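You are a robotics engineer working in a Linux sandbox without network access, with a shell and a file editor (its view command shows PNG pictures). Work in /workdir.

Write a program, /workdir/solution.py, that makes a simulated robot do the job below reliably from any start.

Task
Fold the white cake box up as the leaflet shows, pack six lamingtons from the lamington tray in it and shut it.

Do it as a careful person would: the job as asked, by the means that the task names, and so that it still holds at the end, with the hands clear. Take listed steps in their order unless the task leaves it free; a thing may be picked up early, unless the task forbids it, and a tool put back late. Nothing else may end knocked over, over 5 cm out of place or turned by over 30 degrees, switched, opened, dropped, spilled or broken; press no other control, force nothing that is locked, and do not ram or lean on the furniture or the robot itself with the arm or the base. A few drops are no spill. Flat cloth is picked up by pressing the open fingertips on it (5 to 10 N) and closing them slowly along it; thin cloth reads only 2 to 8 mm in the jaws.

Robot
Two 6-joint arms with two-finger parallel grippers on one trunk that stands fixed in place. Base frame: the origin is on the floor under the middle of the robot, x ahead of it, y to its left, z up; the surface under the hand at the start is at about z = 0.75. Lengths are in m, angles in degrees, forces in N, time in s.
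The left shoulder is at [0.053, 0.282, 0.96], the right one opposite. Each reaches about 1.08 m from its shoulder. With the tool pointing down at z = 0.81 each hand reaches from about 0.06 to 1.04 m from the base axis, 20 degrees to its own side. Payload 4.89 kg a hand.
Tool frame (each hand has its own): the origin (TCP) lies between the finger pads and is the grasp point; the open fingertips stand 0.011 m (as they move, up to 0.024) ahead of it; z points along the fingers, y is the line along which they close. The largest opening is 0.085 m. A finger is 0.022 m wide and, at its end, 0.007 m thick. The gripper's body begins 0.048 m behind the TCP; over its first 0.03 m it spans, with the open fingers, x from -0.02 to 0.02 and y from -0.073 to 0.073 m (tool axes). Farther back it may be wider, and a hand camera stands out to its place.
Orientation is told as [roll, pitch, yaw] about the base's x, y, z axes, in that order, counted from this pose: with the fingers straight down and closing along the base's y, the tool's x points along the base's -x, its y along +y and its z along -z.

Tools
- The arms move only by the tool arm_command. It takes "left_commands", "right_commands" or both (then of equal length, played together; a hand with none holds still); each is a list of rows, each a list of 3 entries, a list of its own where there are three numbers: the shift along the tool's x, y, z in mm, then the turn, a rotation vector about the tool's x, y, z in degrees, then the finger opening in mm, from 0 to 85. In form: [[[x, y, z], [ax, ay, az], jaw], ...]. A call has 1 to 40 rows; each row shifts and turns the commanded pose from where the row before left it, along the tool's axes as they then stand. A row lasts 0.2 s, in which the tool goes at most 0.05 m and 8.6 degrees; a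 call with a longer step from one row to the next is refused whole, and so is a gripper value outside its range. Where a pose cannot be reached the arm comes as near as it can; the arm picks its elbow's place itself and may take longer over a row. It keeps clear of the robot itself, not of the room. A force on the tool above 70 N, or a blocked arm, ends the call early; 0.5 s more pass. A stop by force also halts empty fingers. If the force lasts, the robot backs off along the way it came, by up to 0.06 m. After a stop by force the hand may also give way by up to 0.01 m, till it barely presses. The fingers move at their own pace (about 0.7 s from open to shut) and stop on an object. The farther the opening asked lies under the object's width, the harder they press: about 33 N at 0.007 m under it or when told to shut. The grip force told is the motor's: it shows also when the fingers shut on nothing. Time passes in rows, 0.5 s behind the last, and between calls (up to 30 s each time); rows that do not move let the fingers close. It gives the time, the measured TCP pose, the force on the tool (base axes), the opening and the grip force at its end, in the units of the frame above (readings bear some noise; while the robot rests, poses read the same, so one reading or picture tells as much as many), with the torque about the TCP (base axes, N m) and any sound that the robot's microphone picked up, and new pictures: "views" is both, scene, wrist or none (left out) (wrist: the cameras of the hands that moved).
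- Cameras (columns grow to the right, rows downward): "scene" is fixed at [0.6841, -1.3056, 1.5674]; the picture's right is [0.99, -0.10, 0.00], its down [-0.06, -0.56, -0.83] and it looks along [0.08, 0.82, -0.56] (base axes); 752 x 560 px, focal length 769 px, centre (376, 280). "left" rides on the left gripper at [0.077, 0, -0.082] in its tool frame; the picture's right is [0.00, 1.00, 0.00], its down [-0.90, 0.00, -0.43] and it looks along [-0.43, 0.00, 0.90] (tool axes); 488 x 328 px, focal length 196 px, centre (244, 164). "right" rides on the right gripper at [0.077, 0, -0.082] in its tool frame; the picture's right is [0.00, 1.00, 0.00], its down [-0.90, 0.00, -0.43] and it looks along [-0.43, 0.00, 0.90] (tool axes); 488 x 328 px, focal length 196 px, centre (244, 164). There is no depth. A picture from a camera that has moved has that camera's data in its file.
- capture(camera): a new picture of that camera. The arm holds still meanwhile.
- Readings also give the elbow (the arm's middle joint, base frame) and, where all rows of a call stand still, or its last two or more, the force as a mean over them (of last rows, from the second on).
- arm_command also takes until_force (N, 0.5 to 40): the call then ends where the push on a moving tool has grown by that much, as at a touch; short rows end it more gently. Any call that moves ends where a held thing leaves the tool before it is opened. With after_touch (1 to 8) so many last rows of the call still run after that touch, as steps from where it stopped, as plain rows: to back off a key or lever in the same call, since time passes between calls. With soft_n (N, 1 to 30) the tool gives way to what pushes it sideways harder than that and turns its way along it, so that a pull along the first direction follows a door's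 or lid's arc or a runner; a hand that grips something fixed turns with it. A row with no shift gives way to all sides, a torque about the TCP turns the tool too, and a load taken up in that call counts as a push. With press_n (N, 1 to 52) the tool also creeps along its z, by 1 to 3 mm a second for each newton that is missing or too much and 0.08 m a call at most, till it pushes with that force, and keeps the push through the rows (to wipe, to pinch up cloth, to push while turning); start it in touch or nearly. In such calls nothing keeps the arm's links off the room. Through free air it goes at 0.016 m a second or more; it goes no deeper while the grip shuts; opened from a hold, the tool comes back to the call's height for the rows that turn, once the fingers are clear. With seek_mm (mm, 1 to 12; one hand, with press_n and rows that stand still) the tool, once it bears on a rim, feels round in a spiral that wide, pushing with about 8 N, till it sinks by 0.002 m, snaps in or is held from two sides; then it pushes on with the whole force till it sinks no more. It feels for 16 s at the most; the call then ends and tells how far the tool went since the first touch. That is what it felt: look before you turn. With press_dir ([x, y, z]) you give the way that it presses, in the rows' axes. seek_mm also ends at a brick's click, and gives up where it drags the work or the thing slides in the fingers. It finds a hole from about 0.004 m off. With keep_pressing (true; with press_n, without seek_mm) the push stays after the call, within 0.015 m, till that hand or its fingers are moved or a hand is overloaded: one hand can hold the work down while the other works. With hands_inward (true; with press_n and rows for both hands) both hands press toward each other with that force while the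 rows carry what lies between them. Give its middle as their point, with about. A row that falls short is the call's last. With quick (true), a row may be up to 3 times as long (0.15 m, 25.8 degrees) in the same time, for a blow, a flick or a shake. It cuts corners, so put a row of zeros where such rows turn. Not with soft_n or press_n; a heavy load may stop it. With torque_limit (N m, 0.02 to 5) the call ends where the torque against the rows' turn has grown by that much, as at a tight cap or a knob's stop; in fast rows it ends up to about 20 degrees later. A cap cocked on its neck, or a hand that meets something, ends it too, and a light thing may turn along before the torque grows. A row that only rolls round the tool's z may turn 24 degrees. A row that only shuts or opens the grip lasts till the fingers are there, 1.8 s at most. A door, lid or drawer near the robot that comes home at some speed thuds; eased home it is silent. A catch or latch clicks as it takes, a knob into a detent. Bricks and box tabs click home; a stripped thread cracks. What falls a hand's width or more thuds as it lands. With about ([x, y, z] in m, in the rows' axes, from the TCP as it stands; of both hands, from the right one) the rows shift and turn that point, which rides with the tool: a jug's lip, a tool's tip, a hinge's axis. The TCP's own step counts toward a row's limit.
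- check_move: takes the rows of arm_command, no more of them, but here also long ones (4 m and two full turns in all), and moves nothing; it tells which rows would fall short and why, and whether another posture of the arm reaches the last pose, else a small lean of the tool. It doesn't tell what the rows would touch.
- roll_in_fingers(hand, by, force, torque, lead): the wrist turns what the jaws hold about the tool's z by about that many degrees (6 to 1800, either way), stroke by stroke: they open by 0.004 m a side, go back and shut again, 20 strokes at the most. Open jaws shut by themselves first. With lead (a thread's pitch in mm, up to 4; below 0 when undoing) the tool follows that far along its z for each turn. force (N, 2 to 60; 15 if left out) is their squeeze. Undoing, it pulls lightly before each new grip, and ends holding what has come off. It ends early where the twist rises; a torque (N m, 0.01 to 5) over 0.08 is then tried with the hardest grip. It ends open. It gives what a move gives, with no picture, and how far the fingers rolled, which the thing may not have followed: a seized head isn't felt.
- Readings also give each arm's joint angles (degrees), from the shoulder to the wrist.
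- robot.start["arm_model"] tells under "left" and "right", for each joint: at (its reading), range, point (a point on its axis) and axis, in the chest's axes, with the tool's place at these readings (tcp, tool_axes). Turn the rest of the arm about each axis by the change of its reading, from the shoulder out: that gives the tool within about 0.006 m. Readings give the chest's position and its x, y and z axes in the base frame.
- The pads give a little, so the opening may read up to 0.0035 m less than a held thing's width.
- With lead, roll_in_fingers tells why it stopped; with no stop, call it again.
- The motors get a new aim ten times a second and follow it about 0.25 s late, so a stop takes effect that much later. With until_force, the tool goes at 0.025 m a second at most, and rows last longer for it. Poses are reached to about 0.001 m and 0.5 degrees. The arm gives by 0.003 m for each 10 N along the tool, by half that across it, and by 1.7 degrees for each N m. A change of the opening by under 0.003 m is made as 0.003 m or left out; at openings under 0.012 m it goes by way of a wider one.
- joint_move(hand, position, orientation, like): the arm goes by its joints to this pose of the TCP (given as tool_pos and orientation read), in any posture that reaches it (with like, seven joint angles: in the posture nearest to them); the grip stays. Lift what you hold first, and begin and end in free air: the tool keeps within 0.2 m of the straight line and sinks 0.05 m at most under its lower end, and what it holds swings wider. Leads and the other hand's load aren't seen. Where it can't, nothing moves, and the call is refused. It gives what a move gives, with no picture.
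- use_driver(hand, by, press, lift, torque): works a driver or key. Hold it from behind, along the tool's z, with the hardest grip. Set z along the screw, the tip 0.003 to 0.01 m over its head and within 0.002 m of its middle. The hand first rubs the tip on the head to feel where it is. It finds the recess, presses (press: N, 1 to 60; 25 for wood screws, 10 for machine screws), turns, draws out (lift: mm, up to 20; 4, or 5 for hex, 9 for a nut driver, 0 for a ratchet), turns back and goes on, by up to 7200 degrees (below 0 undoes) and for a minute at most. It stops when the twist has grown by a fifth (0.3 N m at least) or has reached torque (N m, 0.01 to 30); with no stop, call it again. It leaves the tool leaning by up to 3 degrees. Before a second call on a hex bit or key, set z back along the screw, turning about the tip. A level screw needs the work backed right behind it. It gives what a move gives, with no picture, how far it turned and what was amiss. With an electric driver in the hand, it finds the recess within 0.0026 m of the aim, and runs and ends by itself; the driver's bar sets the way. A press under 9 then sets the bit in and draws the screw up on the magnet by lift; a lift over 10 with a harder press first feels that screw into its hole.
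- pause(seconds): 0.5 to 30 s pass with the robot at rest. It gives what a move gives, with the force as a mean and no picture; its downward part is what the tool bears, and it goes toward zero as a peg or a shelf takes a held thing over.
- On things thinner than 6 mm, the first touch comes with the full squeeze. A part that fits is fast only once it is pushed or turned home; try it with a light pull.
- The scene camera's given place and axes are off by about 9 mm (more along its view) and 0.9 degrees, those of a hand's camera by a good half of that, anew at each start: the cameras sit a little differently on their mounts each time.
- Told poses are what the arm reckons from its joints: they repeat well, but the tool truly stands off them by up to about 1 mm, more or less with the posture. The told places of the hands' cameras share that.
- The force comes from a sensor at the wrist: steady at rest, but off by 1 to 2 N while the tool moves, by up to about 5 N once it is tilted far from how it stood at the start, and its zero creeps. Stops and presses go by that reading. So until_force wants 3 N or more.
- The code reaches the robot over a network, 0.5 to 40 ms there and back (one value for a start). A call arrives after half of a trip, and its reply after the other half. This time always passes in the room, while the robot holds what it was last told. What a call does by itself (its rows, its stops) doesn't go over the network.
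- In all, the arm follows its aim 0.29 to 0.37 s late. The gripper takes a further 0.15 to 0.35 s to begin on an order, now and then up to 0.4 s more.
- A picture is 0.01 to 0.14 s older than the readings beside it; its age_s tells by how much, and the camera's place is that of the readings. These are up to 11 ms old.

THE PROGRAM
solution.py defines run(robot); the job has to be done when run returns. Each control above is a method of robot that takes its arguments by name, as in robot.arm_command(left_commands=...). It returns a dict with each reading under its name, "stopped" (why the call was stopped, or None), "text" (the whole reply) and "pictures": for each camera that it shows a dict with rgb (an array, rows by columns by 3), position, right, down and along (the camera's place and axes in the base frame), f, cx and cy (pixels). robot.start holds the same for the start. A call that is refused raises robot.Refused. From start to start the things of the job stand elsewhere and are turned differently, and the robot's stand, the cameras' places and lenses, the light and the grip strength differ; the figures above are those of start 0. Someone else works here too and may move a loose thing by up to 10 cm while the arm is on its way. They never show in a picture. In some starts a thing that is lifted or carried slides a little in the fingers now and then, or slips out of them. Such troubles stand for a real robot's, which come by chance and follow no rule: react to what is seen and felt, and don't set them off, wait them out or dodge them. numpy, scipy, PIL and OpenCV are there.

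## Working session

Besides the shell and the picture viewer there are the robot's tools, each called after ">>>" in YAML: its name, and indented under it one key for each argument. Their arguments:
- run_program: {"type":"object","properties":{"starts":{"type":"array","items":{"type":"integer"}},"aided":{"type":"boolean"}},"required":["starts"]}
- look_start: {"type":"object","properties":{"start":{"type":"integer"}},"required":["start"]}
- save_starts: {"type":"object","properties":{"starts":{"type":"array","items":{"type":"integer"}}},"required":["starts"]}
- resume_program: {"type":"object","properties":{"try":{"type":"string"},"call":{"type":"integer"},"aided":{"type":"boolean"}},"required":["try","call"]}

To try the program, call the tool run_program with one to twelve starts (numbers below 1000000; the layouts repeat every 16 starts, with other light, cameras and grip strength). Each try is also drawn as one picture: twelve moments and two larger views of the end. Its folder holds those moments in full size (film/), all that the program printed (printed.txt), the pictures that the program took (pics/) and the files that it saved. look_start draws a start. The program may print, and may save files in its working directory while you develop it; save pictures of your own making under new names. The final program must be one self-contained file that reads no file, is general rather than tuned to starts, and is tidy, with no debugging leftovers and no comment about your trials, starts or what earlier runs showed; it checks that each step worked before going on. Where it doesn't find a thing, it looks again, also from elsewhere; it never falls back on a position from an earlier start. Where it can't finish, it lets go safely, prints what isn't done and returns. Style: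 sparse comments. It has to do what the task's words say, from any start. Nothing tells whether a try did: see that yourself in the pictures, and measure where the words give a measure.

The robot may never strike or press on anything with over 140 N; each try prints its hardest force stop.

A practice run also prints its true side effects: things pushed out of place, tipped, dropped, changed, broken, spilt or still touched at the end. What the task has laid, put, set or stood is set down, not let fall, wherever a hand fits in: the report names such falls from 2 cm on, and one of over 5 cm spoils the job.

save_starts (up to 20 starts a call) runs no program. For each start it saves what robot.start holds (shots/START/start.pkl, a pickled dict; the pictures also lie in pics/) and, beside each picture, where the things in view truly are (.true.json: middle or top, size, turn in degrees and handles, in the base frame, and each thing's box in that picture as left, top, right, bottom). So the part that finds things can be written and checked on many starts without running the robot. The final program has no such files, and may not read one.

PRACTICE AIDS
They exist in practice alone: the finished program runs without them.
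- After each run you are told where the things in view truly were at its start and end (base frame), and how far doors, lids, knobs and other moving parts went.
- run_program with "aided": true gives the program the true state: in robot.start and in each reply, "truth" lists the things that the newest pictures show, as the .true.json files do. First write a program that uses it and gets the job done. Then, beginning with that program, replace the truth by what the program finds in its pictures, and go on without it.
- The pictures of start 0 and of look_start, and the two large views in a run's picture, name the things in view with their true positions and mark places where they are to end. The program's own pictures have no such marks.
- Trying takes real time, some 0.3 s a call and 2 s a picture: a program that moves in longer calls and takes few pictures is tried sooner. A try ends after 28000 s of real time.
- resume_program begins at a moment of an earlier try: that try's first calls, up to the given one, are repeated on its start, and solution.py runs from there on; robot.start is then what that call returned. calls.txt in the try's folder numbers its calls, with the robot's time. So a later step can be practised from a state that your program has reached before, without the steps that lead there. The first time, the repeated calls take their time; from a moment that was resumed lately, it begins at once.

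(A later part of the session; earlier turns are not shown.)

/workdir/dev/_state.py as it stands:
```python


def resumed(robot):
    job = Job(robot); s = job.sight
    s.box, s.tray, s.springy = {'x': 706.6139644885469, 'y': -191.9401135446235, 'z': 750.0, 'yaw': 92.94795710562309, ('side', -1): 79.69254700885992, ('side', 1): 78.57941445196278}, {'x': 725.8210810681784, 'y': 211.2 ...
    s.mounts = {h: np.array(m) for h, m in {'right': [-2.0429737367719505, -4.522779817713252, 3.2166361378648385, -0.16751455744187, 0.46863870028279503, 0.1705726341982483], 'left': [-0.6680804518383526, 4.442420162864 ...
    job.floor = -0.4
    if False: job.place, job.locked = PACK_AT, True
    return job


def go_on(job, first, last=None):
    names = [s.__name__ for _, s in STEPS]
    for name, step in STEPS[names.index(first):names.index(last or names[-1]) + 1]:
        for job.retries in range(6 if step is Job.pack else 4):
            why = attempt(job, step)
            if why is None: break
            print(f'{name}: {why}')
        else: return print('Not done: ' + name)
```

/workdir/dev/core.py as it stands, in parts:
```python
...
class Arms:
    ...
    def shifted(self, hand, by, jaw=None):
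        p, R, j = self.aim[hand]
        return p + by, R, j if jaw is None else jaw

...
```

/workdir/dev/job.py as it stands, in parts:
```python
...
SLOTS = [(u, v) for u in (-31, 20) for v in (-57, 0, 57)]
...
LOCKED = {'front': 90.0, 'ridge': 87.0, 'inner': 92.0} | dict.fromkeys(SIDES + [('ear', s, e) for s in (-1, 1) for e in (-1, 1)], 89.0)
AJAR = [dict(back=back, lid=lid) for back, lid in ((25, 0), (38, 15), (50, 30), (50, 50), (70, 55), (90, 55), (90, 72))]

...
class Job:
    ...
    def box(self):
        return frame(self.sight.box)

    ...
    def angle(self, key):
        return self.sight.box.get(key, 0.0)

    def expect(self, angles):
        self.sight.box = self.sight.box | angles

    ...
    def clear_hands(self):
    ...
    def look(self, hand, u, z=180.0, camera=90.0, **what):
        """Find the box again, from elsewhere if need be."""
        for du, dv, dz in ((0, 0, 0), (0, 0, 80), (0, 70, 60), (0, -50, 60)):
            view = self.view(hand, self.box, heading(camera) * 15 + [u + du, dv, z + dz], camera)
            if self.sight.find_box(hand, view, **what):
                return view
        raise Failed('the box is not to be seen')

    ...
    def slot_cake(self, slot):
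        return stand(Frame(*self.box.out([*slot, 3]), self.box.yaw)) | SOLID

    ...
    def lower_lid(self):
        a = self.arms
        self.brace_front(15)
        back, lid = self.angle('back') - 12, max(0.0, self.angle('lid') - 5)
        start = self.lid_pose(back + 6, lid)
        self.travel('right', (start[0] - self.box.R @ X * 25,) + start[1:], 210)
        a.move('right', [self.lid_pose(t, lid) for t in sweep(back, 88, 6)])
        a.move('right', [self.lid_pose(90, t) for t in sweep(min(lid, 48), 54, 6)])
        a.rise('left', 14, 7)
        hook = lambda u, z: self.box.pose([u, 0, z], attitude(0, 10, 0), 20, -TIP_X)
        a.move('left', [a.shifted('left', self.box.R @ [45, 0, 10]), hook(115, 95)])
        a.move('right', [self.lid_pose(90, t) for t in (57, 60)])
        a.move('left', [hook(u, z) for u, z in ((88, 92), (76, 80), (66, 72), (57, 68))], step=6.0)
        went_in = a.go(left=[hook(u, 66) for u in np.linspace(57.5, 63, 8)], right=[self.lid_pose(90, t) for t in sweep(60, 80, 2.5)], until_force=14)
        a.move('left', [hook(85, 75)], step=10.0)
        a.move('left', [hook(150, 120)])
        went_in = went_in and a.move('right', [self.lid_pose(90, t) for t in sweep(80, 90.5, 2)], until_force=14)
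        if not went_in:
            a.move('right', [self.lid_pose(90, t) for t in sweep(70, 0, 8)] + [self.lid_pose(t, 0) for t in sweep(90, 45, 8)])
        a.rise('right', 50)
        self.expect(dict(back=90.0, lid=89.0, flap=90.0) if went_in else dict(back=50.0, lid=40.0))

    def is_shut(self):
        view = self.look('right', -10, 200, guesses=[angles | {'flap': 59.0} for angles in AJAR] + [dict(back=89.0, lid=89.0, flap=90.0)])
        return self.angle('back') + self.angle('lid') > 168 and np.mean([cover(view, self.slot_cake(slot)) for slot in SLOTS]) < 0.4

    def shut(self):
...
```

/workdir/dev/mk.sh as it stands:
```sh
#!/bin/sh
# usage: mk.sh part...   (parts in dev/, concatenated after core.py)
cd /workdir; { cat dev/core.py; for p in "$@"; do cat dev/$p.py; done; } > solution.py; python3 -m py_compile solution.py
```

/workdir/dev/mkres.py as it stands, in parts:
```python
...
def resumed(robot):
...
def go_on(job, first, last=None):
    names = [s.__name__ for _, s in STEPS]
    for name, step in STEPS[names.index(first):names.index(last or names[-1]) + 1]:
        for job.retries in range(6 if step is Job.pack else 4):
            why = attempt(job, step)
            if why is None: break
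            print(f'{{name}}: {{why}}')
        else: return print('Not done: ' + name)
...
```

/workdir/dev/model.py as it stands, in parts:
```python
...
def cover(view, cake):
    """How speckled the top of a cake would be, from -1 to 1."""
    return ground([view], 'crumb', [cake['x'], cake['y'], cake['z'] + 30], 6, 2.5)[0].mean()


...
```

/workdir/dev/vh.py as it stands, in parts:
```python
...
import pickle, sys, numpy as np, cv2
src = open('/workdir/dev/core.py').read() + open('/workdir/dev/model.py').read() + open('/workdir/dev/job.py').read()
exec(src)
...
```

View /workdir/dev/o.png

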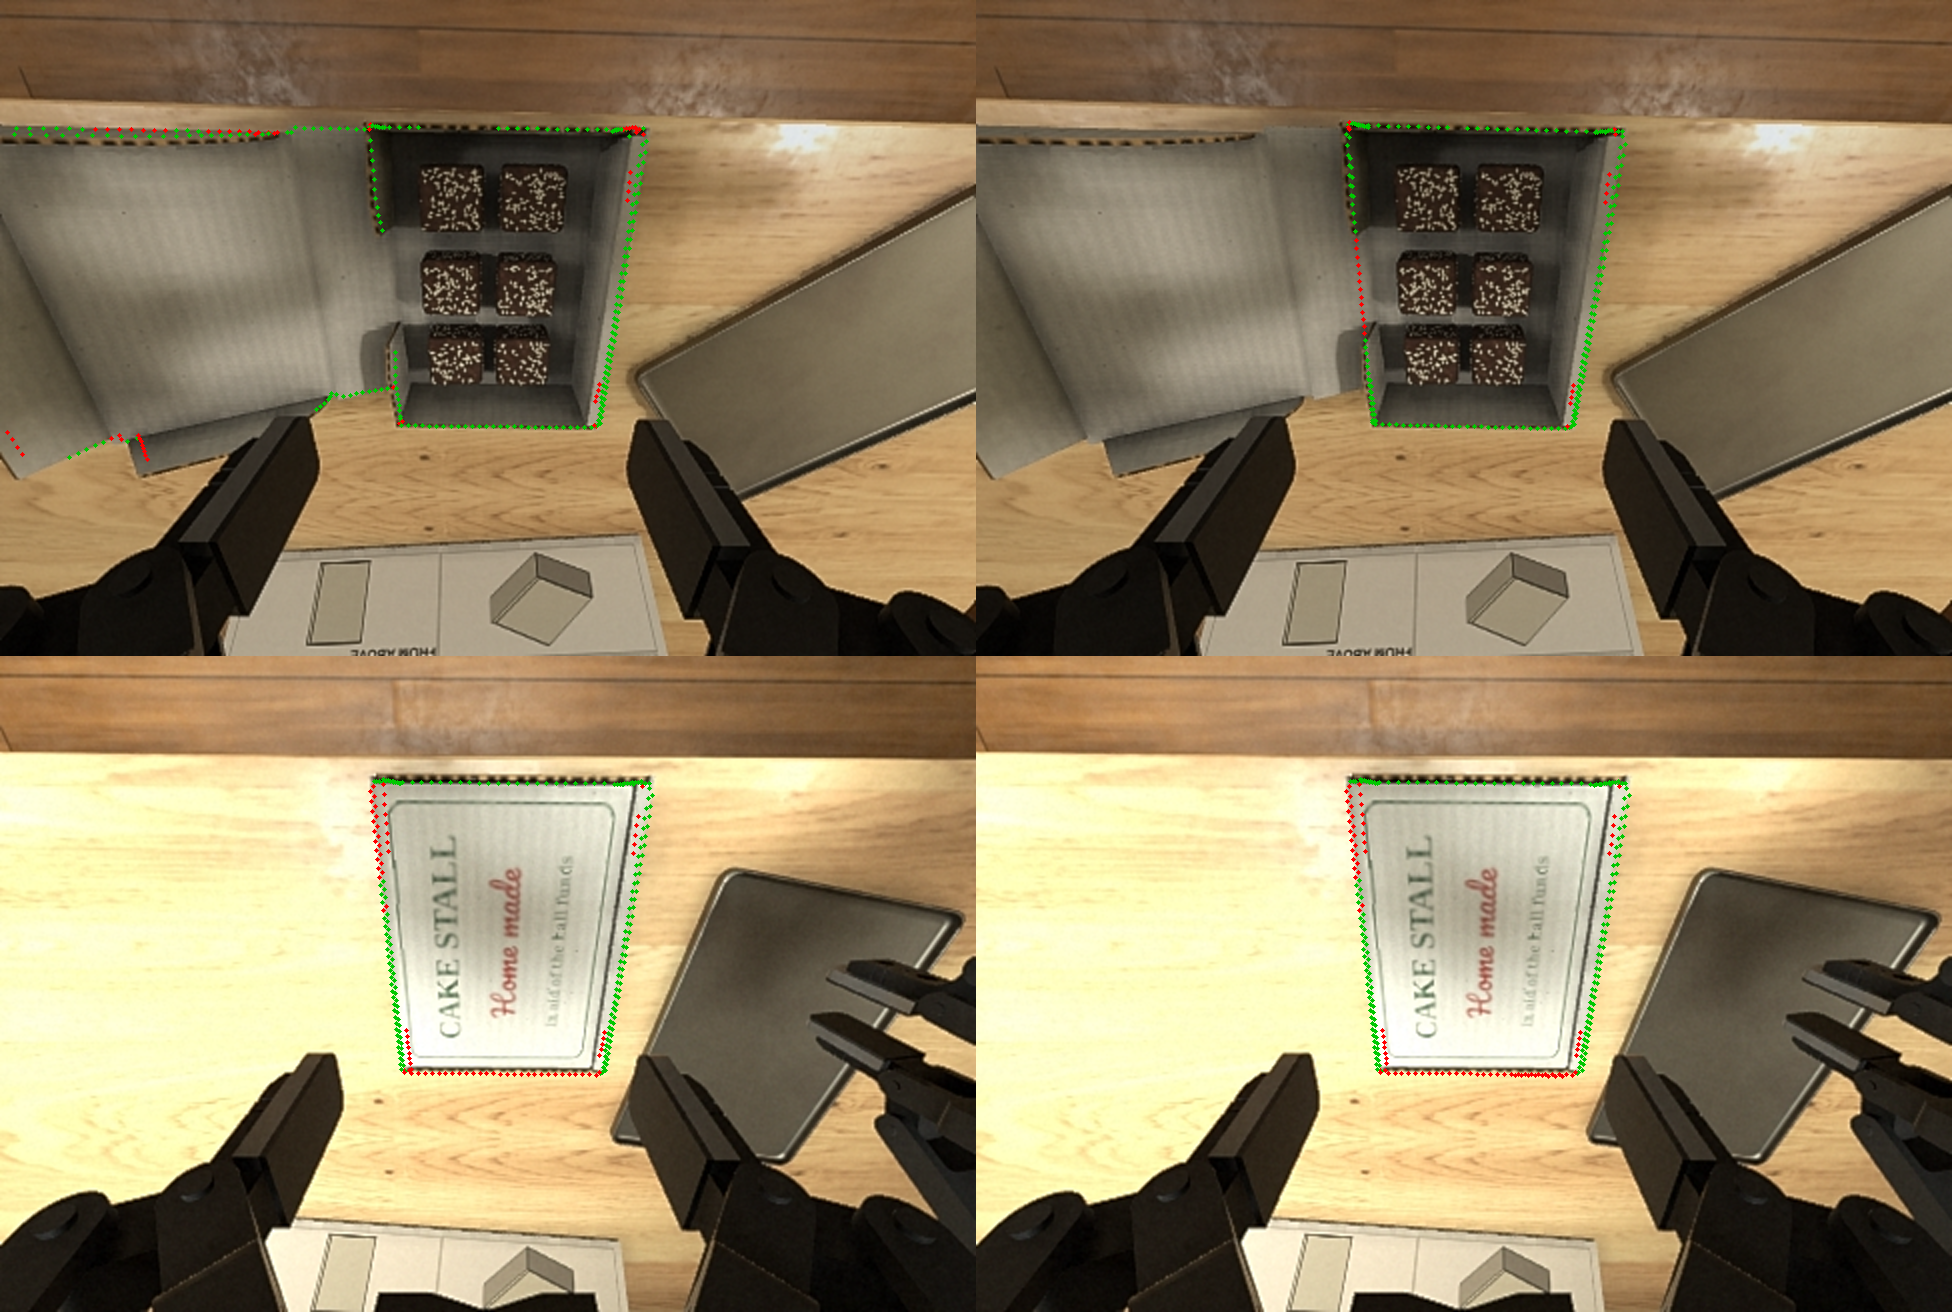

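```bash
cd /workdir && python3 - <<'E'
p='/workdir/dev/job.py'; s=open(p).read()
def rep(a,b):
    global s
    assert s.count(a)==1,(s.count(a),a)
    s=s.replace(a,b)
rep("""        view = self.look('right', -10, 200, guesses=[angles | {'flap': 59.0} for angles in AJAR] + [dict(back=89.0, lid=89.0, flap=90.0)])
        return self.angle('back') + self.angle('lid') > 168 and np.mean([cover(view, self.slot_cake(slot)) for slot in SLOTS]) < 0.4
""","""        view = self.look('right', -150, 230, guesses=AJAR + [SHUT])
        down = lambda: self.angle('back') + self.angle('lid') > 168
        if down() and np.mean([cover(view, self.slot_cake(slot)) for slot in SLOTS]) > 0.3:
            self.expect(AJAR[0])
        return down()
""")
rep("AJAR = [dict(back=back, lid=lid) for back, lid in ((25, 0), (38, 15), (50, 30), (50, 50), (70, 55), (90, 55), (90, 72))]",
"AJAR = [dict(back=back, lid=lid, flap=59.0) for back, lid in ((25, 0), (38, 15), (50, 30), (50, 50), (70, 55), (90, 55), (90, 72))]\nSHUT = dict(back=89.0, lid=89.0, flap=90.0)")
rep("self.expect(dict(back=90.0, lid=89.0, flap=90.0) if went_in else dict(back=50.0, lid=40.0))","self.expect(SHUT if went_in else AJAR[3])")
open(p,'w').write(s)
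E
dev/mk.sh model job dbg
```

```text
(no output)
```

>>> run_program:
  starts: [11,8,10,0,3,6]
  aided: true

```text
start 11: the program ran to its end; ended at 726 s after 364 calls; force stops 0; side effects: none; picture: runs/054_start11/film.png
truly, at the start (base frame, m): white cake box middle [0.712, -0.152, 0.751], turned -173.0 degrees; lamington middle [0.648, 0.213, 0.769], turned -121.0 degrees; white cake box inside top [0.712, -0.154, 0.753], turned -173.0 degrees; lamington middle [0.681, 0.281, 0.769], turned -113.0 degrees; lamington middle [0.818, 0.215, 0.769], turned -110.0 degrees; lamington middle [0.749, 0.248, 0.769], turned -118.0 degrees; lamington middle [0.785, 0.147, 0.769], turned -119.0 degrees; lamington middle [0.716, 0.18, 0.769], turned -112.0 degrees; white cake box right side middle [0.588, -0.167, 0.751], turned to 0.0 degrees (shut 90.0, open 0.0); white cake box right back ear middle [0.6, -0.266, 0.751], turned to 0.0 degrees (shut 90.0, open 0.0); white cake box right front ear middle [0.577, -0.067, 0.751], turned to -0.0 degrees (shut 90.0, open 0.0); white cake box back wall middle [0.723, -0.253, 0.751], turned to -0.0 degrees (shut 90.0, open 0.0); white cake box front wall middle [0.7, -0.051, 0.751], turned to -0.0 degrees (shut 90.0, open 0.0); white cake box right lid wing middle [0.623, -0.365, 0.751], turned to 0.0 degrees (shut 90.0, open 0.0); white cake box wall top middle [0.697, -0.021, 0.751], turned to -0.0 degrees (shut 90.0, open 0.0); white cake box inner wall middle [0.693, 0.01, 0.751], turned to -0.0 degrees (shut 90.0, open 0.0)
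truly, at the end (base frame, m): white cake box middle [0.709, -0.083, 0.751], turned -180.0 degrees; lamington middle [0.766, -0.115, 0.768], turned -179.0 degrees; white cake box inside top [0.709, -0.085, 0.753], turned -180.0 degrees; lamington middle [0.71, -0.115, 0.768], turned -179.0 degrees; lamington middle [0.652, -0.117, 0.768], turned -179.0 degrees; lamington middle [0.765, -0.064, 0.768], turned -179.0 degrees; lamington middle [0.709, -0.064, 0.768], turned -179.0 degrees; lamington middle [0.651, -0.064, 0.768], turned -179.0 degrees; lamington tray middle [0.733, 0.214, 0.756], turned -116.0 degrees; white cake box wall top middle [0.708, -0.012, 0.807], turned to 87.0 degrees (shut 90.0, open 0.0); white cake box front wall middle [0.708, -0.009, 0.779], turned to 89.5 degrees (shut 90.0, open 0.0); white cake box inner wall middle [0.708, -0.016, 0.78], turned to 92.3 degrees (shut 90.0, open 0.0); white cake box lid flap middle [0.708, -0.019, 0.783], turned to 90.0 degrees (shut 90.0, open 0.0); white cake box right lid wing middle [0.618, -0.086, 0.786], turned to 94.1 degrees (shut 90.0, open 0.0); white cake box lid middle [0.709, -0.088, 0.806], turned to 90.2 degrees (shut 90.0, open 0.0); white cake box right side middle [0.612, -0.084, 0.779], turned to 90.0 degrees (shut 90.0, open 0.0)
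truly, parts that move: white cake box right side turns from 90 (shut) to 0 (open) degrees: 0 at the start, 0 to 133.6 on the way, 90 at the end; white cake box right back ear turns from 90 (shut) to 0 (open) degrees: 0 at the start, 0 to 153.7 on the way, 89.6 at the end; white cake box right front ear turns from 90 (shut) to 0 (open) degrees: -0 at the start, -0 to 149.9 on the way, 89.6 at the end; white cake box back wall turns from 90 (shut) to 0 (open) degrees: -0 at the start, -0 to 90.4 on the way, 90 at the end; white cake box front wall turns from 90 (shut) to 0 (open) degrees: -0 at the start, -0.8 to 90.5 on the way, 89.5 at the end; white cake box right lid wing turns from 90 (shut) to 0 (open) degrees: 0 at the start, 0 to 161 on the way, 94.1 at the end; white cake box wall top turns from 90 (shut) to 0 (open) degrees: -0 at the start, -0 to 97.4 on the way, 87 at the end; white cake box inner wall turns from 90 (shut) to 0 (open) degrees: -0 at the start, -0 to 109.1 on the way, 92.3 at the end
726s The box is folded, packed and shut.

start 8: the program ran to its end; ended at 828 s after 404 calls; force stops 0; side effects: none; picture: runs/054_start8/film.png
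truly, at the start (base frame, m): white cake box middle [0.807, -0.034, 0.751], turned -152.0 degrees; lamington middle [0.839, 0.321, 0.769], turned 0.0 degrees; white cake box inside top [0.808, -0.036, 0.753], turned -152.0 degrees; lamington middle [0.758, 0.251, 0.769], turned -1.0 degrees; lamington middle [0.768, 0.402, 0.769], turned 2.0 degrees; lamington middle [0.834, 0.246, 0.769], turned -9.0 degrees; lamington middle [0.844, 0.397, 0.769], turned -7.0 degrees; lamington middle [0.763, 0.327, 0.769], turned -6.0 degrees; white cake box right side middle [0.698, -0.092, 0.751], turned to -0.0 degrees (shut 90.0, open 0.0); white cake box right front ear middle [0.651, -0.004, 0.751], turned to -0.0 degrees (shut 90.0, open 0.0); white cake box right back ear middle [0.745, -0.181, 0.751], turned to 0.0 degrees (shut 90.0, open 0.0); lamington tray middle [0.801, 0.324, 0.756], turned -4.0 degrees; white cake box front wall middle [0.76, 0.056, 0.751], turned to -0.0 degrees (shut 90.0, open 0.0); white cake box wall top middle [0.745, 0.083, 0.751], turned to -0.0 degrees (shut 90.0, open 0.0); white cake box right lid wing middle [0.802, -0.265, 0.751], turned to 0.0 degrees (shut 90.0, open 0.0); white cake box inner wall middle [0.731, 0.11, 0.751], turned to -0.0 degrees (shut 90.0, open 0.0)
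truly, at the end (base frame, m): white cake box middle [0.708, -0.084, 0.751], turned -179.0 degrees; lamington middle [0.766, -0.116, 0.768], turned 3.0 degrees; white cake box inside top [0.708, -0.086, 0.753], turned -179.0 degrees; lamington middle [0.709, -0.116, 0.768], turned 2.0 degrees; lamington middle [0.651, -0.119, 0.768], turned 2.0 degrees; lamington middle [0.764, -0.066, 0.768], turned 1.0 degrees; lamington middle [0.708, -0.065, 0.768], turned 0.0 degrees; lamington middle [0.65, -0.068, 0.768], turned 3.0 degrees; lamington tray middle [0.801, 0.324, 0.756], turned -4.0 degrees; white cake box wall top middle [0.707, -0.013, 0.807], turned to 86.8 degrees (shut 90.0, open 0.0); white cake box front wall middle [0.707, -0.01, 0.779], turned to 89.5 degrees (shut 90.0, open 0.0); white cake box inner wall middle [0.707, -0.017, 0.78], turned to 92.4 degrees (shut 90.0, open 0.0); white cake box lid flap middle [0.707, -0.02, 0.78], turned to 88.8 degrees (shut 90.0, open 0.0); white cake box right lid wing middle [0.618, -0.088, 0.784], turned to 96.3 degrees (shut 90.0, open 0.0); white cake box lid middle [0.708, -0.089, 0.805], turned to 91.4 degrees (shut 90.0, open 0.0); white cake box right back ear middle [0.642, -0.156, 0.779], turned to 89.6 degrees (shut 90.0, open 0.0)
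truly, parts that move: white cake box right side turns from 90 (shut) to 0 (open) degrees: -0 at the start, -2.1 to 135.5 on the way, 89.6 at the end; white cake box right front ear turns from 90 (shut) to 0 (open) degrees: -0 at the start, -2.2 to 149.1 on the way, 89.6 at the end; white cake box right back ear turns from 90 (shut) to 0 (open) degrees: 0 at the start, -2.2 to 154.9 on the way, 89.6 at the end; white cake box front wall turns from 90 (shut) to 0 (open) degrees: -0 at the start, -0.8 to 90.5 on the way, 89.5 at the end; white cake box wall top turns from 90 (shut) to 0 (open) degrees: -0 at the start, -0 to 97.3 on the way, 86.8 at the end; white cake box right lid wing turns from 90 (shut) to 0 (open) degrees: 0 at the start, -1.9 to 164.4 on the way, 96.3 at the end; white cake box inner wall turns from 90 (shut) to 0 (open) degrees: -0 at the start, -0 to 109.5 on the way, 92.4 at the end; white cake box lid turns from 90 (shut) to 0 (open) degrees: 0 at the start, -1 to 91.4 on the way, 91.4 at the end
828s The box is folded, packed and shut.

start 10: the program ran to its end; ended at 788 s after 401 calls; force stops 0; side effects: none; picture: runs/054_start10/film.png
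truly, at the start (base frame, m): white cake box middle [0.73, -0.254, 0.751], turned 175.0 degrees; lamington middle [0.864, 0.128, 0.769], turned 32.0 degrees; white cake box inside top [0.73, -0.256, 0.753], turned 175.0 degrees; lamington middle [0.818, 0.189, 0.769], turned 41.0 degrees; lamington middle [0.757, 0.143, 0.769], turned 35.0 degrees; lamington middle [0.803, 0.082, 0.769], turned 40.0 degrees; lamington middle [0.712, 0.204, 0.769], turned 43.0 degrees; lamington middle [0.773, 0.25, 0.769], turned 34.0 degrees; white cake box right side middle [0.606, -0.242, 0.751], turned to -0.0 degrees (shut 90.0, open 0.0); white cake box right front ear middle [0.616, -0.143, 0.751], turned to -0.0 degrees (shut 90.0, open 0.0); white cake box right back ear middle [0.597, -0.342, 0.751], turned to 0.0 degrees (shut 90.0, open 0.0); white cake box front wall middle [0.739, -0.153, 0.751], turned to -0.0 degrees (shut 90.0, open 0.0); white cake box wall top middle [0.742, -0.122, 0.751], turned to -0.0 degrees (shut 90.0, open 0.0); white cake box back wall middle [0.72, -0.355, 0.751], turned to -0.0 degrees (shut 90.0, open 0.0); white cake box inner wall middle [0.745, -0.092, 0.751], turned to -0.0 degrees (shut 90.0, open 0.0); lamington tray middle [0.788, 0.166, 0.756], turned 37.0 degrees
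truly, at the end (base frame, m): lamington tray middle [0.787, 0.168, 0.756], turned 37.0 degrees; white cake box wall top middle [0.708, -0.025, 0.807], turned to 86.7 degrees (shut 90.0, open 0.0); white cake box front wall middle [0.708, -0.021, 0.779], turned to 89.5 degrees (shut 90.0, open 0.0); white cake box lid flap middle [0.708, -0.032, 0.782], turned to 89.0 degrees (shut 90.0, open 0.0); white cake box back wall middle [0.709, -0.17, 0.779], turned to 89.5 degrees (shut 90.0, open 0.0); white cake box right lid wing middle [0.619, -0.098, 0.785], turned to 96.5 degrees (shut 90.0, open 0.0); white cake box right side middle [0.612, -0.096, 0.779], turned to 89.5 degrees (shut 90.0, open 0.0); white cake box lid middle [0.709, -0.101, 0.806], turned to 91.1 degrees (shut 90.0, open 0.0); white cake box left side middle [0.805, -0.095, 0.779], turned to 89.3 degrees (shut 90.0, open 0.0)
truly, parts that move: white cake box right side turns from 90 (shut) to 0 (open) degrees: -0 at the start, -0.2 to 135.6 on the way, 89.5 at the end; white cake box right front ear turns from 90 (shut) to 0 (open) degrees: -0 at the start, -2.3 to 150.5 on the way, 89.6 at the end; white cake box right back ear turns from 90 (shut) to 0 (open) degrees: 0 at the start, -2.3 to 154.2 on the way, 89.6 at the end; white cake box front wall turns from 90 (shut) to 0 (open) degrees: -0 at the start, -0.9 to 90.5 on the way, 89.5 at the end; white cake box wall top turns from 90 (shut) to 0 (open) degrees: -0 at the start, -0 to 97.5 on the way, 86.7 at the end; white cake box back wall turns from 90 (shut) to 0 (open) degrees: -0 at the start, -0.1 to 90.4 on the way, 89.5 at the end; white cake box inner wall turns from 90 (shut) to 0 (open) degrees: -0 at the start, -0 to 109.5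 on the way, 92.6 at the end; white cake box right lid wing turns from 90 (shut) to 0 (open) degrees: 0 at the start, 0 to 164.8 on the way, 96.5 at the end
788s The box is folded, packed and shut.

start 0: the program ran to its end; ended at 836 s after 419 calls; force stops 0; side effects: none; picture: runs/054_start0/film.png
truly, at the start (base frame, m): white cake box middle [0.773, -0.33, 0.751], turned 144.0 degrees; lamington middle [0.76, 0.191, 0.769], turned 137.0 degrees; white cake box inside top [0.772, -0.332, 0.753], turned 144.0 degrees; lamington middle [0.727, 0.024, 0.769], turned 148.0 degrees; lamington middle [0.773, 0.084, 0.769], turned 140.0 degrees; lamington middle [0.714, 0.131, 0.769], turned 146.0 degrees; lamington middle [0.667, 0.071, 0.769], turned 139.0 degrees; lamington middle [0.82, 0.144, 0.769], turned 145.0 degrees; white cake box right side middle [0.673, -0.257, 0.751], turned to 0.0 degrees (shut 90.0, open 0.0); white cake box right back ear middle [0.614, -0.337, 0.751], turned to 0.0 degrees (shut 90.0, open 0.0); white cake box right front ear middle [0.733, -0.176, 0.751], turned to -0.0 degrees (shut 90.0, open 0.0); white cake box back wall middle [0.712, -0.412, 0.751], turned to -0.0 degrees (shut 90.0, open 0.0); white cake box right lid wing middle [0.562, -0.425, 0.751], turned to 0.0 degrees (shut 90.0, open 0.0); white cake box front wall middle [0.833, -0.248, 0.751], turned to -0.0 degrees (shut 90.0, open 0.0); white cake box wall top middle [0.852, -0.224, 0.751], turned to -0.0 degrees (shut 90.0, open 0.0); white cake box lid middle [0.655, -0.49, 0.751], turned to -0.0 degrees (shut 90.0, open 0.0)
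truly, at the end (base frame, m): white cake box middle [0.709, -0.155, 0.751], turned -180.0 degrees; lamington tray middle [0.745, 0.109, 0.756], turned 142.0 degrees; white cake box back wall middle [0.709, -0.23, 0.779], turned to 88.7 degrees (shut 90.0, open 0.0); white cake box lid middle [0.709, -0.161, 0.807], turned to 91.0 degrees (shut 90.0, open 0.0); white cake box right lid wing middle [0.619, -0.158, 0.786], turned to 95.0 degrees (shut 90.0, open 0.0); white cake box wall top middle [0.709, -0.084, 0.807], turned to 87.2 degrees (shut 90.0, open 0.0); white cake box right side middle [0.612, -0.156, 0.779], turned to 89.8 degrees (shut 90.0, open 0.0); white cake box front wall middle [0.709, -0.081, 0.779], turned to 89.5 degrees (shut 90.0, open 0.0); white cake box inner wall middle [0.709, -0.088, 0.78], turned to 92.0 degrees (shut 90.0, open 0.0); white cake box lid flap middle [0.709, -0.092, 0.784], turned to 88.9 degrees (shut 90.0, open 0.0); white cake box left side middle [0.806, -0.155, 0.779], turned to 89.2 degrees (shut 90.0, open 0.0)
truly, parts that move: white cake box right side turns from 90 (shut) to 0 (open) degrees: 0 at the start, 0 to 133.4 on the way, 89.8 at the end; white cake box right back ear turns from 90 (shut) to 0 (open) degrees: 0 at the start, 0 to 152.6 on the way, 89.5 at the end; white cake box right front ear turns from 90 (shut) to 0 (open) degrees: -0 at the start, -0 to 149.2 on the way, 89.6 at the end; white cake box back wall turns from 90 (shut) to 0 (open) degrees: -0 at the start, -0 to 90.4 on the way, 88.7 at the end; white cake box right lid wing turns from 90 (shut) to 0 (open) degrees: 0 at the start, 0 to 162.4 on the way, 95 at the end; white cake box front wall turns from 90 (shut) to 0 (open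) degrees: -0 at the start, -0.9 to 90.5 on the way, 89.5 at the end; white cake box wall top turns from 90 (shut) to 0 (open) degrees: -0 at the start, -0 to 97.1 on the way, 87.2 at the end; white cake box lid turns from 90 (shut) to 0 (open) degrees: -0 at the start, -0 to 91 on the way, 91 at the end
836s The box is folded, packed and shut.

start 3: the program ran to its end; ended at 812 s after 397 calls; force stops 0; side effects: none; picture: runs/054_start3/film.png
truly, at the start (base frame, m): white cake box middle [0.738, -0.151, 0.751], turned -160.0 degrees; lamington middle [0.782, 0.159, 0.769], turned 67.0 degrees; white cake box inside top [0.739, -0.152, 0.753], turned -160.0 degrees; lamington middle [0.711, 0.187, 0.769], turned 75.0 degrees; lamington middle [0.853, 0.132, 0.769], turned 72.0 degrees; lamington middle [0.809, 0.23, 0.769], turned 73.0 degrees; lamington middle [0.88, 0.203, 0.769], turned 64.0 degrees; lamington middle [0.738, 0.257, 0.769], turned 66.0 degrees; white cake box right front ear middle [0.588, -0.098, 0.751], turned to -0.0 degrees (shut 90.0, open 0.0); white cake box right side middle [0.621, -0.192, 0.751], turned to -0.0 degrees (shut 90.0, open 0.0); white cake box front wall middle [0.704, -0.055, 0.751], turned to -0.0 degrees (shut 90.0, open 0.0); white cake box wall top middle [0.694, -0.026, 0.751], turned to -0.0 degrees (shut 90.0, open 0.0); white cake box inner wall middle [0.684, 0.003, 0.751], turned to -0.0 degrees (shut 90.0, open 0.0); white cake box right back ear middle [0.655, -0.286, 0.751], turned to 0.0 degrees (shut 90.0, open 0.0); white cake box back wall middle [0.773, -0.246, 0.751], turned to -0.0 degrees (shut 90.0, open 0.0); lamington tray middle [0.796, 0.195, 0.756], turned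 69.0 degrees
truly, at the end (base frame, m): white cake box middle [0.708, -0.082, 0.751], turned 180.0 degrees; lamington middle [0.765, -0.113, 0.768], turned 0.0 degrees; white cake box inside top [0.708, -0.084, 0.753], turned 180.0 degrees; lamington middle [0.708, -0.114, 0.768], turned 0.0 degrees; lamington middle [0.649, -0.113, 0.768], turned -1.0 degrees; lamington middle [0.764, -0.062, 0.768], turned 0.0 degrees; lamington middle [0.709, -0.062, 0.768], turned 0.0 degrees; lamington middle [0.651, -0.061, 0.768], turned 0.0 degrees; lamington tray middle [0.796, 0.195, 0.756], turned 69.0 degrees; white cake box wall top middle [0.708, -0.011, 0.807], turned to 87.0 degrees (shut 90.0, open 0.0); white cake box front wall middle [0.708, -0.008, 0.779], turned to 89.5 degrees (shut 90.0, open 0.0); white cake box inner wall middle [0.708, -0.015, 0.78], turned to 92.3 degrees (shut 90.0, open 0.0); white cake box lid flap middle [0.708, -0.019, 0.782], turned to 89.6 degrees (shut 90.0, open 0.0); white cake box right lid wing middle [0.618, -0.084, 0.785], turned to 97.2 degrees (shut 90.0, open 0.0); white cake box right side middle [0.611, -0.082, 0.779], turned to 89.3 degrees (shut 90.0, open 0.0); white cake box lid middle [0.708, -0.087, 0.806], turned to 90.6 degrees (shut 90.0, open 0.0)
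truly, parts that move: white cake box right front ear turns from 90 (shut) to 0 (open) degrees: -0 at the start, -2.3 to 148.5 on the way, 89.6 at the end; white cake box right side turns from 90 (shut) to 0 (open) degrees: -0 at the start, -0.3 to 135.6 on the way, 89.3 at the end; white cake box front wall turns from 90 (shut) to 0 (open) degrees: -0 at the start, -0.8 to 90.4 on the way, 89.5 at the end; white cake box wall top turns from 90 (shut) to 0 (open) degrees: -0 at the start, -0 to 97.1 on the way, 87 at the end; white cake box inner wall turns from 90 (shut) to 0 (open) degrees: -0 at the start, -0 to 109.2 on the way, 92.3 at the end; white cake box right back ear turns from 90 (shut) to 0 (open) degrees: 0 at the start, -2.3 to 151.8 on the way, 89.6 at the end; white cake box back wall turns from 90 (shut) to 0 (open) degrees: -0 at the start, -0.1 to 90.4 on the way, 90 at the end; white cake box right lid wing turns from 90 (shut) to 0 (open) degrees: 0 at the start, 0 to 165.9 on the way, 97.2 at the end
756s shutting the lid: the lid did not stay shut
774s shutting the lid: the lid did not go down
792s shutting the lid: the lid did not go down
812s shutting the lid: the lid did not go down
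812s Not done: shutting the lid, putting the tray back

start 6: the program ran to its end; ended at 826 s after 404 calls; force stops 0; side effects: none; picture: runs/054_start6/film.png
truly, at the start (base frame, m): white cake box middle [0.753, -0.354, 0.751], turned 152.0 degrees; lamington middle [0.717, 0.101, 0.769], turned 147.0 degrees; white cake box inside top [0.752, -0.356, 0.753], turned 152.0 degrees; lamington middle [0.748, -0.001, 0.769], turned 150.0 degrees; lamington middle [0.681, 0.034, 0.769], turned 156.0 degrees; lamington middle [0.645, -0.033, 0.769], turned 149.0 degrees; lamington middle [0.712, -0.068, 0.769], turned 158.0 degrees; lamington middle [0.784, 0.065, 0.769], turned 155.0 degrees; white cake box back wall middle [0.705, -0.444, 0.751], turned to -0.0 degrees (shut 90.0, open 0.0); white cake box lid middle [0.66, -0.53, 0.751], turned to -0.0 degrees (shut 90.0, open 0.0); white cake box right back ear middle [0.596, -0.385, 0.751], turned to 0.0 degrees (shut 90.0, open 0.0); white cake box right lid wing middle [0.559, -0.48, 0.751], turned to 0.0 degrees (shut 90.0, open 0.0); white cake box right side middle [0.643, -0.296, 0.751], turned to 0.0 degrees (shut 90.0, open 0.0); white cake box left back ear middle [0.815, -0.501, 0.751], turned to 0.0 degrees (shut 90.0, open 0.0); white cake box left lid wing middle [0.758, -0.585, 0.751], turned to 0.0 degrees (shut 90.0, open 0.0); white cake box lid flap middle [0.617, -0.611, 0.751], turned to 0.0 degrees (shut 90.0, open 0.0)
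truly, at the end (base frame, m): white cake box middle [0.706, -0.245, 0.751], turned 180.0 degrees; white cake box back wall middle [0.706, -0.32, 0.779], turned to 87.7 degrees (shut 90.0, open 0.0); white cake box lid middle [0.706, -0.252, 0.807], turned to 92.0 degrees (shut 90.0, open 0.0); white cake box right lid wing middle [0.615, -0.248, 0.786], turned to 94.6 degrees (shut 90.0, open 0.0); white cake box right side middle [0.609, -0.244, 0.779], turned to 89.5 degrees (shut 90.0, open 0.0); lamington tray middle [0.715, 0.019, 0.756], turned 151.0 degrees; white cake box left side middle [0.803, -0.245, 0.779], turned to 89.2 degrees (shut 90.0, open 0.0); white cake box wall top middle [0.706, -0.173, 0.807], turned to 86.6 degrees (shut 90.0, open 0.0); white cake box lid flap middle [0.706, -0.182, 0.784], turned to 87.7 degrees (shut 90.0, open 0.0); white cake box inner wall middle [0.706, -0.177, 0.78], turned to 92.7 degrees (shut 90.0, open 0.0); white cake box front wall middle [0.706, -0.17, 0.779], turned to 89.5 degrees (shut 90.0, open 0.0)
truly, parts that move: white cake box back wall turns from 90 (shut) to 0 (open) degrees: -0 at the start, -0.2 to 90.4 on the way, 87.7 at the end; white cake box lid turns from 90 (shut) to 0 (open) degrees: -0 at the start, -1 to 92 on the way, 92 at the end; white cake box right back ear turns from 90 (shut) to 0 (open) degrees: 0 at the start, -1.2 to 153.6 on the way, 89.5 at the end; white cake box right lid wing turns from 90 (shut) to 0 (open) degrees: 0 at the start, 0 to 162 on the way, 94.6 at the end; white cake box right side turns from 90 (shut) to 0 (open) degrees: 0 at the start, 0 to 134.9 on the way, 89.5 at the end; white cake box left back ear turns from 90 (shut) to 0 (open) degrees: 0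 at the start, -1.5 to 153.9 on the way, 89.5 at the end; white cake box left lid wing turns from 90 (shut) to 0 (open) degrees: 0 at the start, 0 to 161.5 on the way, 94.3 at the end; white cake box lid flap turns from 90 (shut) to 0 (open) degrees: 0 at the start, 0 to 111.7 on the way, 87.7 at the end
266s CLOSE 12 at 266s
826s The box is folded, packed and shut.
```

```bash
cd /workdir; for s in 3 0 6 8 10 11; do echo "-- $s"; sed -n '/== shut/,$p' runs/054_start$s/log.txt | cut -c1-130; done
```

```text
-- 3
== shut
710s #67 r box 710 -84 89.6 sh0.79 err[ 3.1 -0.2 -0.4] back=25/28 flap=59/60 lid=3/-1
713s #68 r box 710 -85 89.8 sh0.70 err[ 3.  -0.9 -0.2] back=25/28 lid=3/-1
719s #69 r box 710 -85 89.8 sh0.74 err[ 2.8 -0.7 -0.2] back=25 lid=3
  741s force r [-5.  -1.1 76.3] F[0.2 0.3 6.7] j20.0
750s #70 r box 712 -66 89.7 sh0.66 err[ 3.5 15.6 -0.3] back=90 flap=59/90 lid=72/90
shutting the lid: the lid did not stay shut
== shut
759s #71 r box 711 -82 89.6 sh0.62 err[ 3.2  0.2 -0.4] back=100/90 flap=59 lid=80/90
771s #72 r box 711 -67 89.6 sh0.66 err[ 3.4 15.  -0.4] back=90/90 flap=59 lid=72/91
shutting the lid: the lid did not go down
== shut
777s #73 r box 711 -82 89.6 sh0.62 err[ 3.5  0.1 -0.4] back=100/90 flap=59 lid=80/91
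788s #74 r box 712 -67 89.7 sh0.68 err[ 3.7 15.2 -0.3] back=90/90 flap=59 lid=72/91
shutting the lid: the lid did not go down
== shut
796s #75 r box 711 -82 89.6 sh0.62 err[ 3.2  0.3 -0.4] back=100/90 flap=59 lid=80/91
808s #76 r box 712 -67 89.7 sh0.71 err[ 3.7 15.  -0.3] back=88/90 flap=59 lid=72/91
shutting the lid: the lid did not go down
Not done: shutting the lid, putting the tray back
-- 0
== shut
741s #69 r box 710 -86 89.9 sh0.70 err[ 2.3 -0.2 -0.1] back=24/26 flap=58/59 lid=4/1
744s #70 r box 710 -87 90.0 sh0.71 err[ 2.2 -0.7 -0. ] back=24/26 lid=6/1
750s #71 r box 710 -87 90.0 sh0.68 err[ 2.1 -0.7 -0. ] back=24 lid=6/1
  771s force r [-4.1 -1.5 75.7] F[-1.6  3.7  8.5] j19.6
780s #72 r box 711 -85 90.0 sh0.58 err[ 2.1 -0.5  0. ] back=100 flap=59/90 lid=80/90
802s #73 r box 711 -155 90.3 sh0.58 err[ 1.9 -0.1  0.3] back=101/89 flap=59 lid=80/91
813s #74 r box 711 -155 90.2 sh0.55 err[1.9 0.  0.2] back=102/89 flap=59 lid=79/91
== return_tray
819s #75 tray 746 187 141.8 sh0.75 ([0.744, 0.187, 0.756], 142.0)
834s #76 tray 747 109 141.6 sh0.77 ([0.745, 0.109, 0.756], 142.0)
The box is folded, packed and shut.
-- 6
== shut
726s #68 r box 708 -86 90.5 sh0.79 err[ 0.6 -0.6  0.5] back=26/26 flap=60/59 lid=-1/-1
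728s #69 r box 707 -86 90.6 sh0.77 err[ 0.5 -1.2  0.6] back=26/26 lid=-0/-1
734s #70 r box 707 -86 90.6 sh0.78 err[ 0.4 -1.2  0.6] back=26 lid=-0
  757s force r [-5.  -0.8 75.3] F[-2.1 -0.1  6.7] j20.0
766s #71 r box 709 -84 90.0 sh0.70 err[ 2.1 -0.4  0. ] back=93 flap=90/90 lid=89/90
790s #72 r box 708 -244 89.6 sh0.61 err[ 1.8  0.6 -0.4] back=91/88 flap=90 lid=89/92
802s #73 r box 708 -245 89.7 sh0.74 err[ 2.4 -0.2 -0.3] back=95/88 flap=59 lid=82/92
== return_tray
807s #74 tray 717 183 151.5 sh0.73 ([0.717, 0.185, 0.756], 151.0)
824s #75 tray 715 16 151.6 sh0.63 ([0.715, 0.019, 0.756], 151.0)
The box is folded, packed and shut.
-- 8
== shut
770s #74 r box 708 -85 90.7 sh0.80 err[ 0.3  1.  -0.3] back=23/26 flap=59/60 lid=3/-1
772s #75 r box 709 -85 90.7 sh0.70 err[ 0.6  1.1 -0.3] back=23/26 lid=3/-1
778s #76 r box 709 -85 90.7 sh0.71 err[ 0.6  1.2 -0.3] back=23 lid=3
  800s force l [74.7  0.3 63.3] F[ 4.1 -1.2 -2.8] j19.9
  800s force r [-4.4 -0.9 74.3] F[-2.1  3.3  8.4] j20.4
  805s force r [-2.2 -0.6 60.9] F[1.1 3.5 3.5] j20.4
810s #77 r box 710 -83 90.9 sh0.59 err[ 1.8  1.3 -0.1] back=100 flap=59/89 lid=80/91
821s #78 r box 710 -83 91.0 sh0.63 err[ 1.9  1.2 -0. ] back=103 flap=59/89 lid=78/91
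== return_tray
The box is folded, packed and shut.
-- 10
== shut
695s #67 r box 707 -85 90.3 sh0.73 err[-0.8 -0.5  0.3] back=24/26 flap=59/60 lid=4/2
697s #68 r box 708 -85 90.3 sh0.74 err[-0.5 -0.5  0.3] back=24/26 lid=5/2
703s #69 r box 707 -85 90.3 sh0.75 err[-0.5 -0.4  0.3] back=24 lid=5/2
  724s force r [-4.9 -0.1 75. ] F[-2.2 -1.6  8. ] j20.5
733s #70 r box 710 -84 89.9 sh0.71 err[ 1.8 -0.3 -0.1] back=97 flap=59/89 lid=81/91
754s #71 r box 710 -96 90.3 sh0.69 err[1.1 0.3 0.3] back=99/90 flap=59 lid=80/91
766s #72 r box 710 -96 90.4 sh0.66 err[1.2 0.2 0.4] back=101/90 flap=59 lid=79/91
== return_tray
771s #73 tray 787 193 37.1 sh0.79 ([0.786, 0.192, 0.756], 37.0)
786s #74 tray 789 169 37.1 sh0.79 ([0.787, 0.168, 0.756], 37.0)
The box is folded, packed and shut.
-- 11
== shut
669s #65 r box 708 -85 90.5 sh0.74 err[0.4 0.5 0.5] back=24/26 flap=59/59 lid=3/-1
672s #66 r box 709 -85 90.4 sh0.72 err[0.6 0.4 0.4] back=24/26 lid=3/-1
677s #67 r box 709 -85 90.4 sh0.67 err[0.5 0.3 0.4] back=23 lid=3
  699s force r [-5.   1.  75.9] F[-4.  1.  6.] j20.0
708s #68 r box 710 -82 90.5 sh0.70 err[0.6 1.  0.5] back=102 flap=59/91 lid=79/90
719s #69 r box 709 -82 90.5 sh0.68 err[0.3 0.8 0.5] back=103 flap=59/90 lid=78/90
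== return_tray
The box is folded, packed and shut.
```

```bash
cd /workdir && python3 - <<'E'
p='/workdir/dev/job.py'; s=open(p).read()
def rep(a,b):
    global s
    assert s.count(a)==1,(s.count(a),a)
    s=s.replace(a,b)
rep("""        view = self.look('right', -150, 230, guesses=AJAR + [SHUT])
        down = lambda: self.angle('back') + self.angle('lid') > 168
        if down() and np.mean([cover(view, self.slot_cake(slot)) for slot in SLOTS]) > 0.3:
            self.expect(AJAR[0])
        return down()
""","""        \"\"\"From above, the walls of the open box have nearly the shut one's outline; the cakes tell them apart.\"\"\"
        view = self.look('right', 0, 225, guesses=AJAR + [SHUT])
        down = lambda: self.angle('back') + self.angle('lid') > 168
        if down():
            self.expect(SHUT if np.mean([cover(view, self.slot_cake(slot)) for slot in SLOTS]) < 0.3 else AJAR[0])
        return down()
""")
open(p,'w').write(s)
E
grep -n capture runs/054_start3/calls.txt | sed -n 64,70p; grep -n "#6[4-7]" runs/054_start3/log.txt | cut -c1-100
cat > dev/x1.py <<'E'
def run(robot):
    job = resumed(robot); a = job.arms
    job.clear_hands()
    go = Arms.go; state = dict(n=0)
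    def bad(self, step=45.0, turn=8.4, **k):
        if k.get('left') and k.get('right') and 'until_force' in k and state['n'] == 0:
            state['n'] = 1
            go(self, left=[self.shifted('left', job.box.R @ [40, 0, 30])])
            k['left'] = None
        return go(self, step, turn, **k)
    Arms.go = bad
    go_on(job, 'shut')
E
python3 dev/mkres.py 054_start3 66 x1
```

```text
336:336 687.1 s capture
342:342 696.7 s capture
347:347 704.7 s capture
350:350 710.4 s capture
352:352 713.1 s capture
355:355 718.9 s capture
371:371 750.3 s capture
74:  693s pick #64 [740.3 257.1 754. ] 155 j60 -> [0.  1.5 0. ] 3 grip 2.5 j36.9
75:697s #65 r box 710 -85 89.5 sh0.68 err[ 2.5 -1.3 -0.5] back=25 lid=2
77:705s #66 l box 707 -85 90.0 sh0.79 err[ 0.4 -1.   0. ] back=26 lid=0
79:710s #67 r box 710 -84 89.6 sh0.79 err[ 3.1 -0.2 -0.4] back=25/28 flap=59/60 lid=3/-1
```

>>> resume_program:
  try: "054_start3"
  call: 347
  aided: true

```text
start 3: the program ran to its end; ended at 875 s after 87 calls; force stops 3, the hardest at 87 N; side effects: none; picture: runs/055_start3/film.png
truly, at the start (base frame, m): white cake box middle [0.738, -0.151, 0.751], turned -160.0 degrees; lamington middle [0.782, 0.159, 0.769], turned 67.0 degrees; white cake box inside top [0.739, -0.152, 0.753], turned -160.0 degrees; lamington middle [0.711, 0.187, 0.769], turned 75.0 degrees; lamington middle [0.853, 0.132, 0.769], turned 72.0 degrees; lamington middle [0.809, 0.23, 0.769], turned 73.0 degrees; lamington middle [0.88, 0.203, 0.769], turned 64.0 degrees; lamington middle [0.738, 0.257, 0.769], turned 66.0 degrees; white cake box right front ear middle [0.588, -0.098, 0.751], turned to -0.0 degrees (shut 90.0, open 0.0); white cake box right side middle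 [0.621, -0.192, 0.751], turned to -0.0 degrees (shut 90.0, open 0.0); white cake box front wall middle [0.704, -0.055, 0.751], turned to -0.0 degrees (shut 90.0, open 0.0); white cake box wall top middle [0.694, -0.026, 0.751], turned to -0.0 degrees (shut 90.0, open 0.0); white cake box inner wall middle [0.684, 0.003, 0.751], turned to -0.0 degrees (shut 90.0, open 0.0); white cake box right back ear middle [0.655, -0.286, 0.751], turned to 0.0 degrees (shut 90.0, open 0.0); white cake box back wall middle [0.773, -0.246, 0.751], turned to -0.0 degrees (shut 90.0, open 0.0); lamington tray middle [0.796, 0.195, 0.756], turned 69.0 degrees
truly, at the end (base frame, m): white cake box middle [0.715, -0.07, 0.751], turned -177.0 degrees; lamington middle [0.774, -0.099, 0.768], turned 3.0 degrees; white cake box inside top [0.715, -0.071, 0.753], turned -177.0 degrees; lamington middle [0.716, -0.104, 0.768], turned 3.0 degrees; lamington middle [0.658, -0.105, 0.768], turned 2.0 degrees; lamington middle [0.77, -0.049, 0.768], turned 3.0 degrees; lamington middle [0.715, -0.051, 0.768], turned 3.0 degrees; lamington middle [0.657, -0.052, 0.768], turned 2.0 degrees; lamington tray middle [0.796, 0.195, 0.756], turned 69.0 degrees; white cake box wall top middle [0.712, 0.001, 0.807], turned to 86.4 degrees (shut 90.0, open 0.0); white cake box front wall middle [0.711, 0.005, 0.779], turned to 89.5 degrees (shut 90.0, open 0.0); white cake box right lid wing middle [0.629, -0.153, 0.863], turned to 97.2 degrees (shut 90.0, open 0.0); white cake box lid middle [0.72, -0.17, 0.862], turned to 47.2 degrees (shut 90.0, open 0.0); white cake box lid flap middle [0.718, -0.139, 0.939], turned to 60.2 degrees (shut 90.0, open 0.0); white cake box right side middle [0.619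, -0.074, 0.779], turned to 91.4 degrees (shut 90.0, open 0.0); white cake box right back ear middle [0.652, -0.144, 0.778], turned to 88.4 degrees (shut 90.0, open 0.0)
truly, parts that move: white cake box right front ear turns from 90 (shut) to 0 (open) degrees: -0 at the start, -2.3 to 148.5 on the way, 89.6 at the end; white cake box right side turns from 90 (shut) to 0 (open) degrees: -0 at the start, -0.3 to 135.6 on the way, 91.4 at the end; white cake box front wall turns from 90 (shut) to 0 (open) degrees: -0 at the start, -0.8 to 90.6 on the way, 89.5 at the end; white cake box wall top turns from 90 (shut) to 0 (open) degrees: -0 at the start, -0 to 97.1 on the way, 86.4 at the end; white cake box inner wall turns from 90 (shut) to 0 (open) degrees: -0 at the start, -0 to 109.2 on the way, 92.9 at the end; white cake box right back ear turns from 90 (shut) to 0 (open) degrees: 0 at the start, -2.3 to 151.8 on the way, 88.4 at the end; white cake box back wall turns from 90 (shut) to 0 (open) degrees: -0 at the start, -0.1 to 90.5 on the way, 42.1 at the end; white cake box right lid wing turns from 90 (shut) to 0 (open) degrees: 0 at the start, 0 to 165.9 on the way, 97.2 at the end
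760s shutting the lid: the lid did not stay shut
788s shutting the lid: stopped in row 3 (right hand): the force on the tool passed its limit at 87 N (the readings are from after the stop); the commanded pose is now the measured one
815s shutting the lid: stopped in row 1 (right hand): the force on the tool passed its limit at 76 N (the readings are from after the stop); the commanded pose is now the measured one
875s shutting the lid: stopped in row 2 (right hand): the force on the tool passed its limit at 80 N (the readings are from after the stop); the commanded pose is now the measured one
875s Not done: shutting the lid
```

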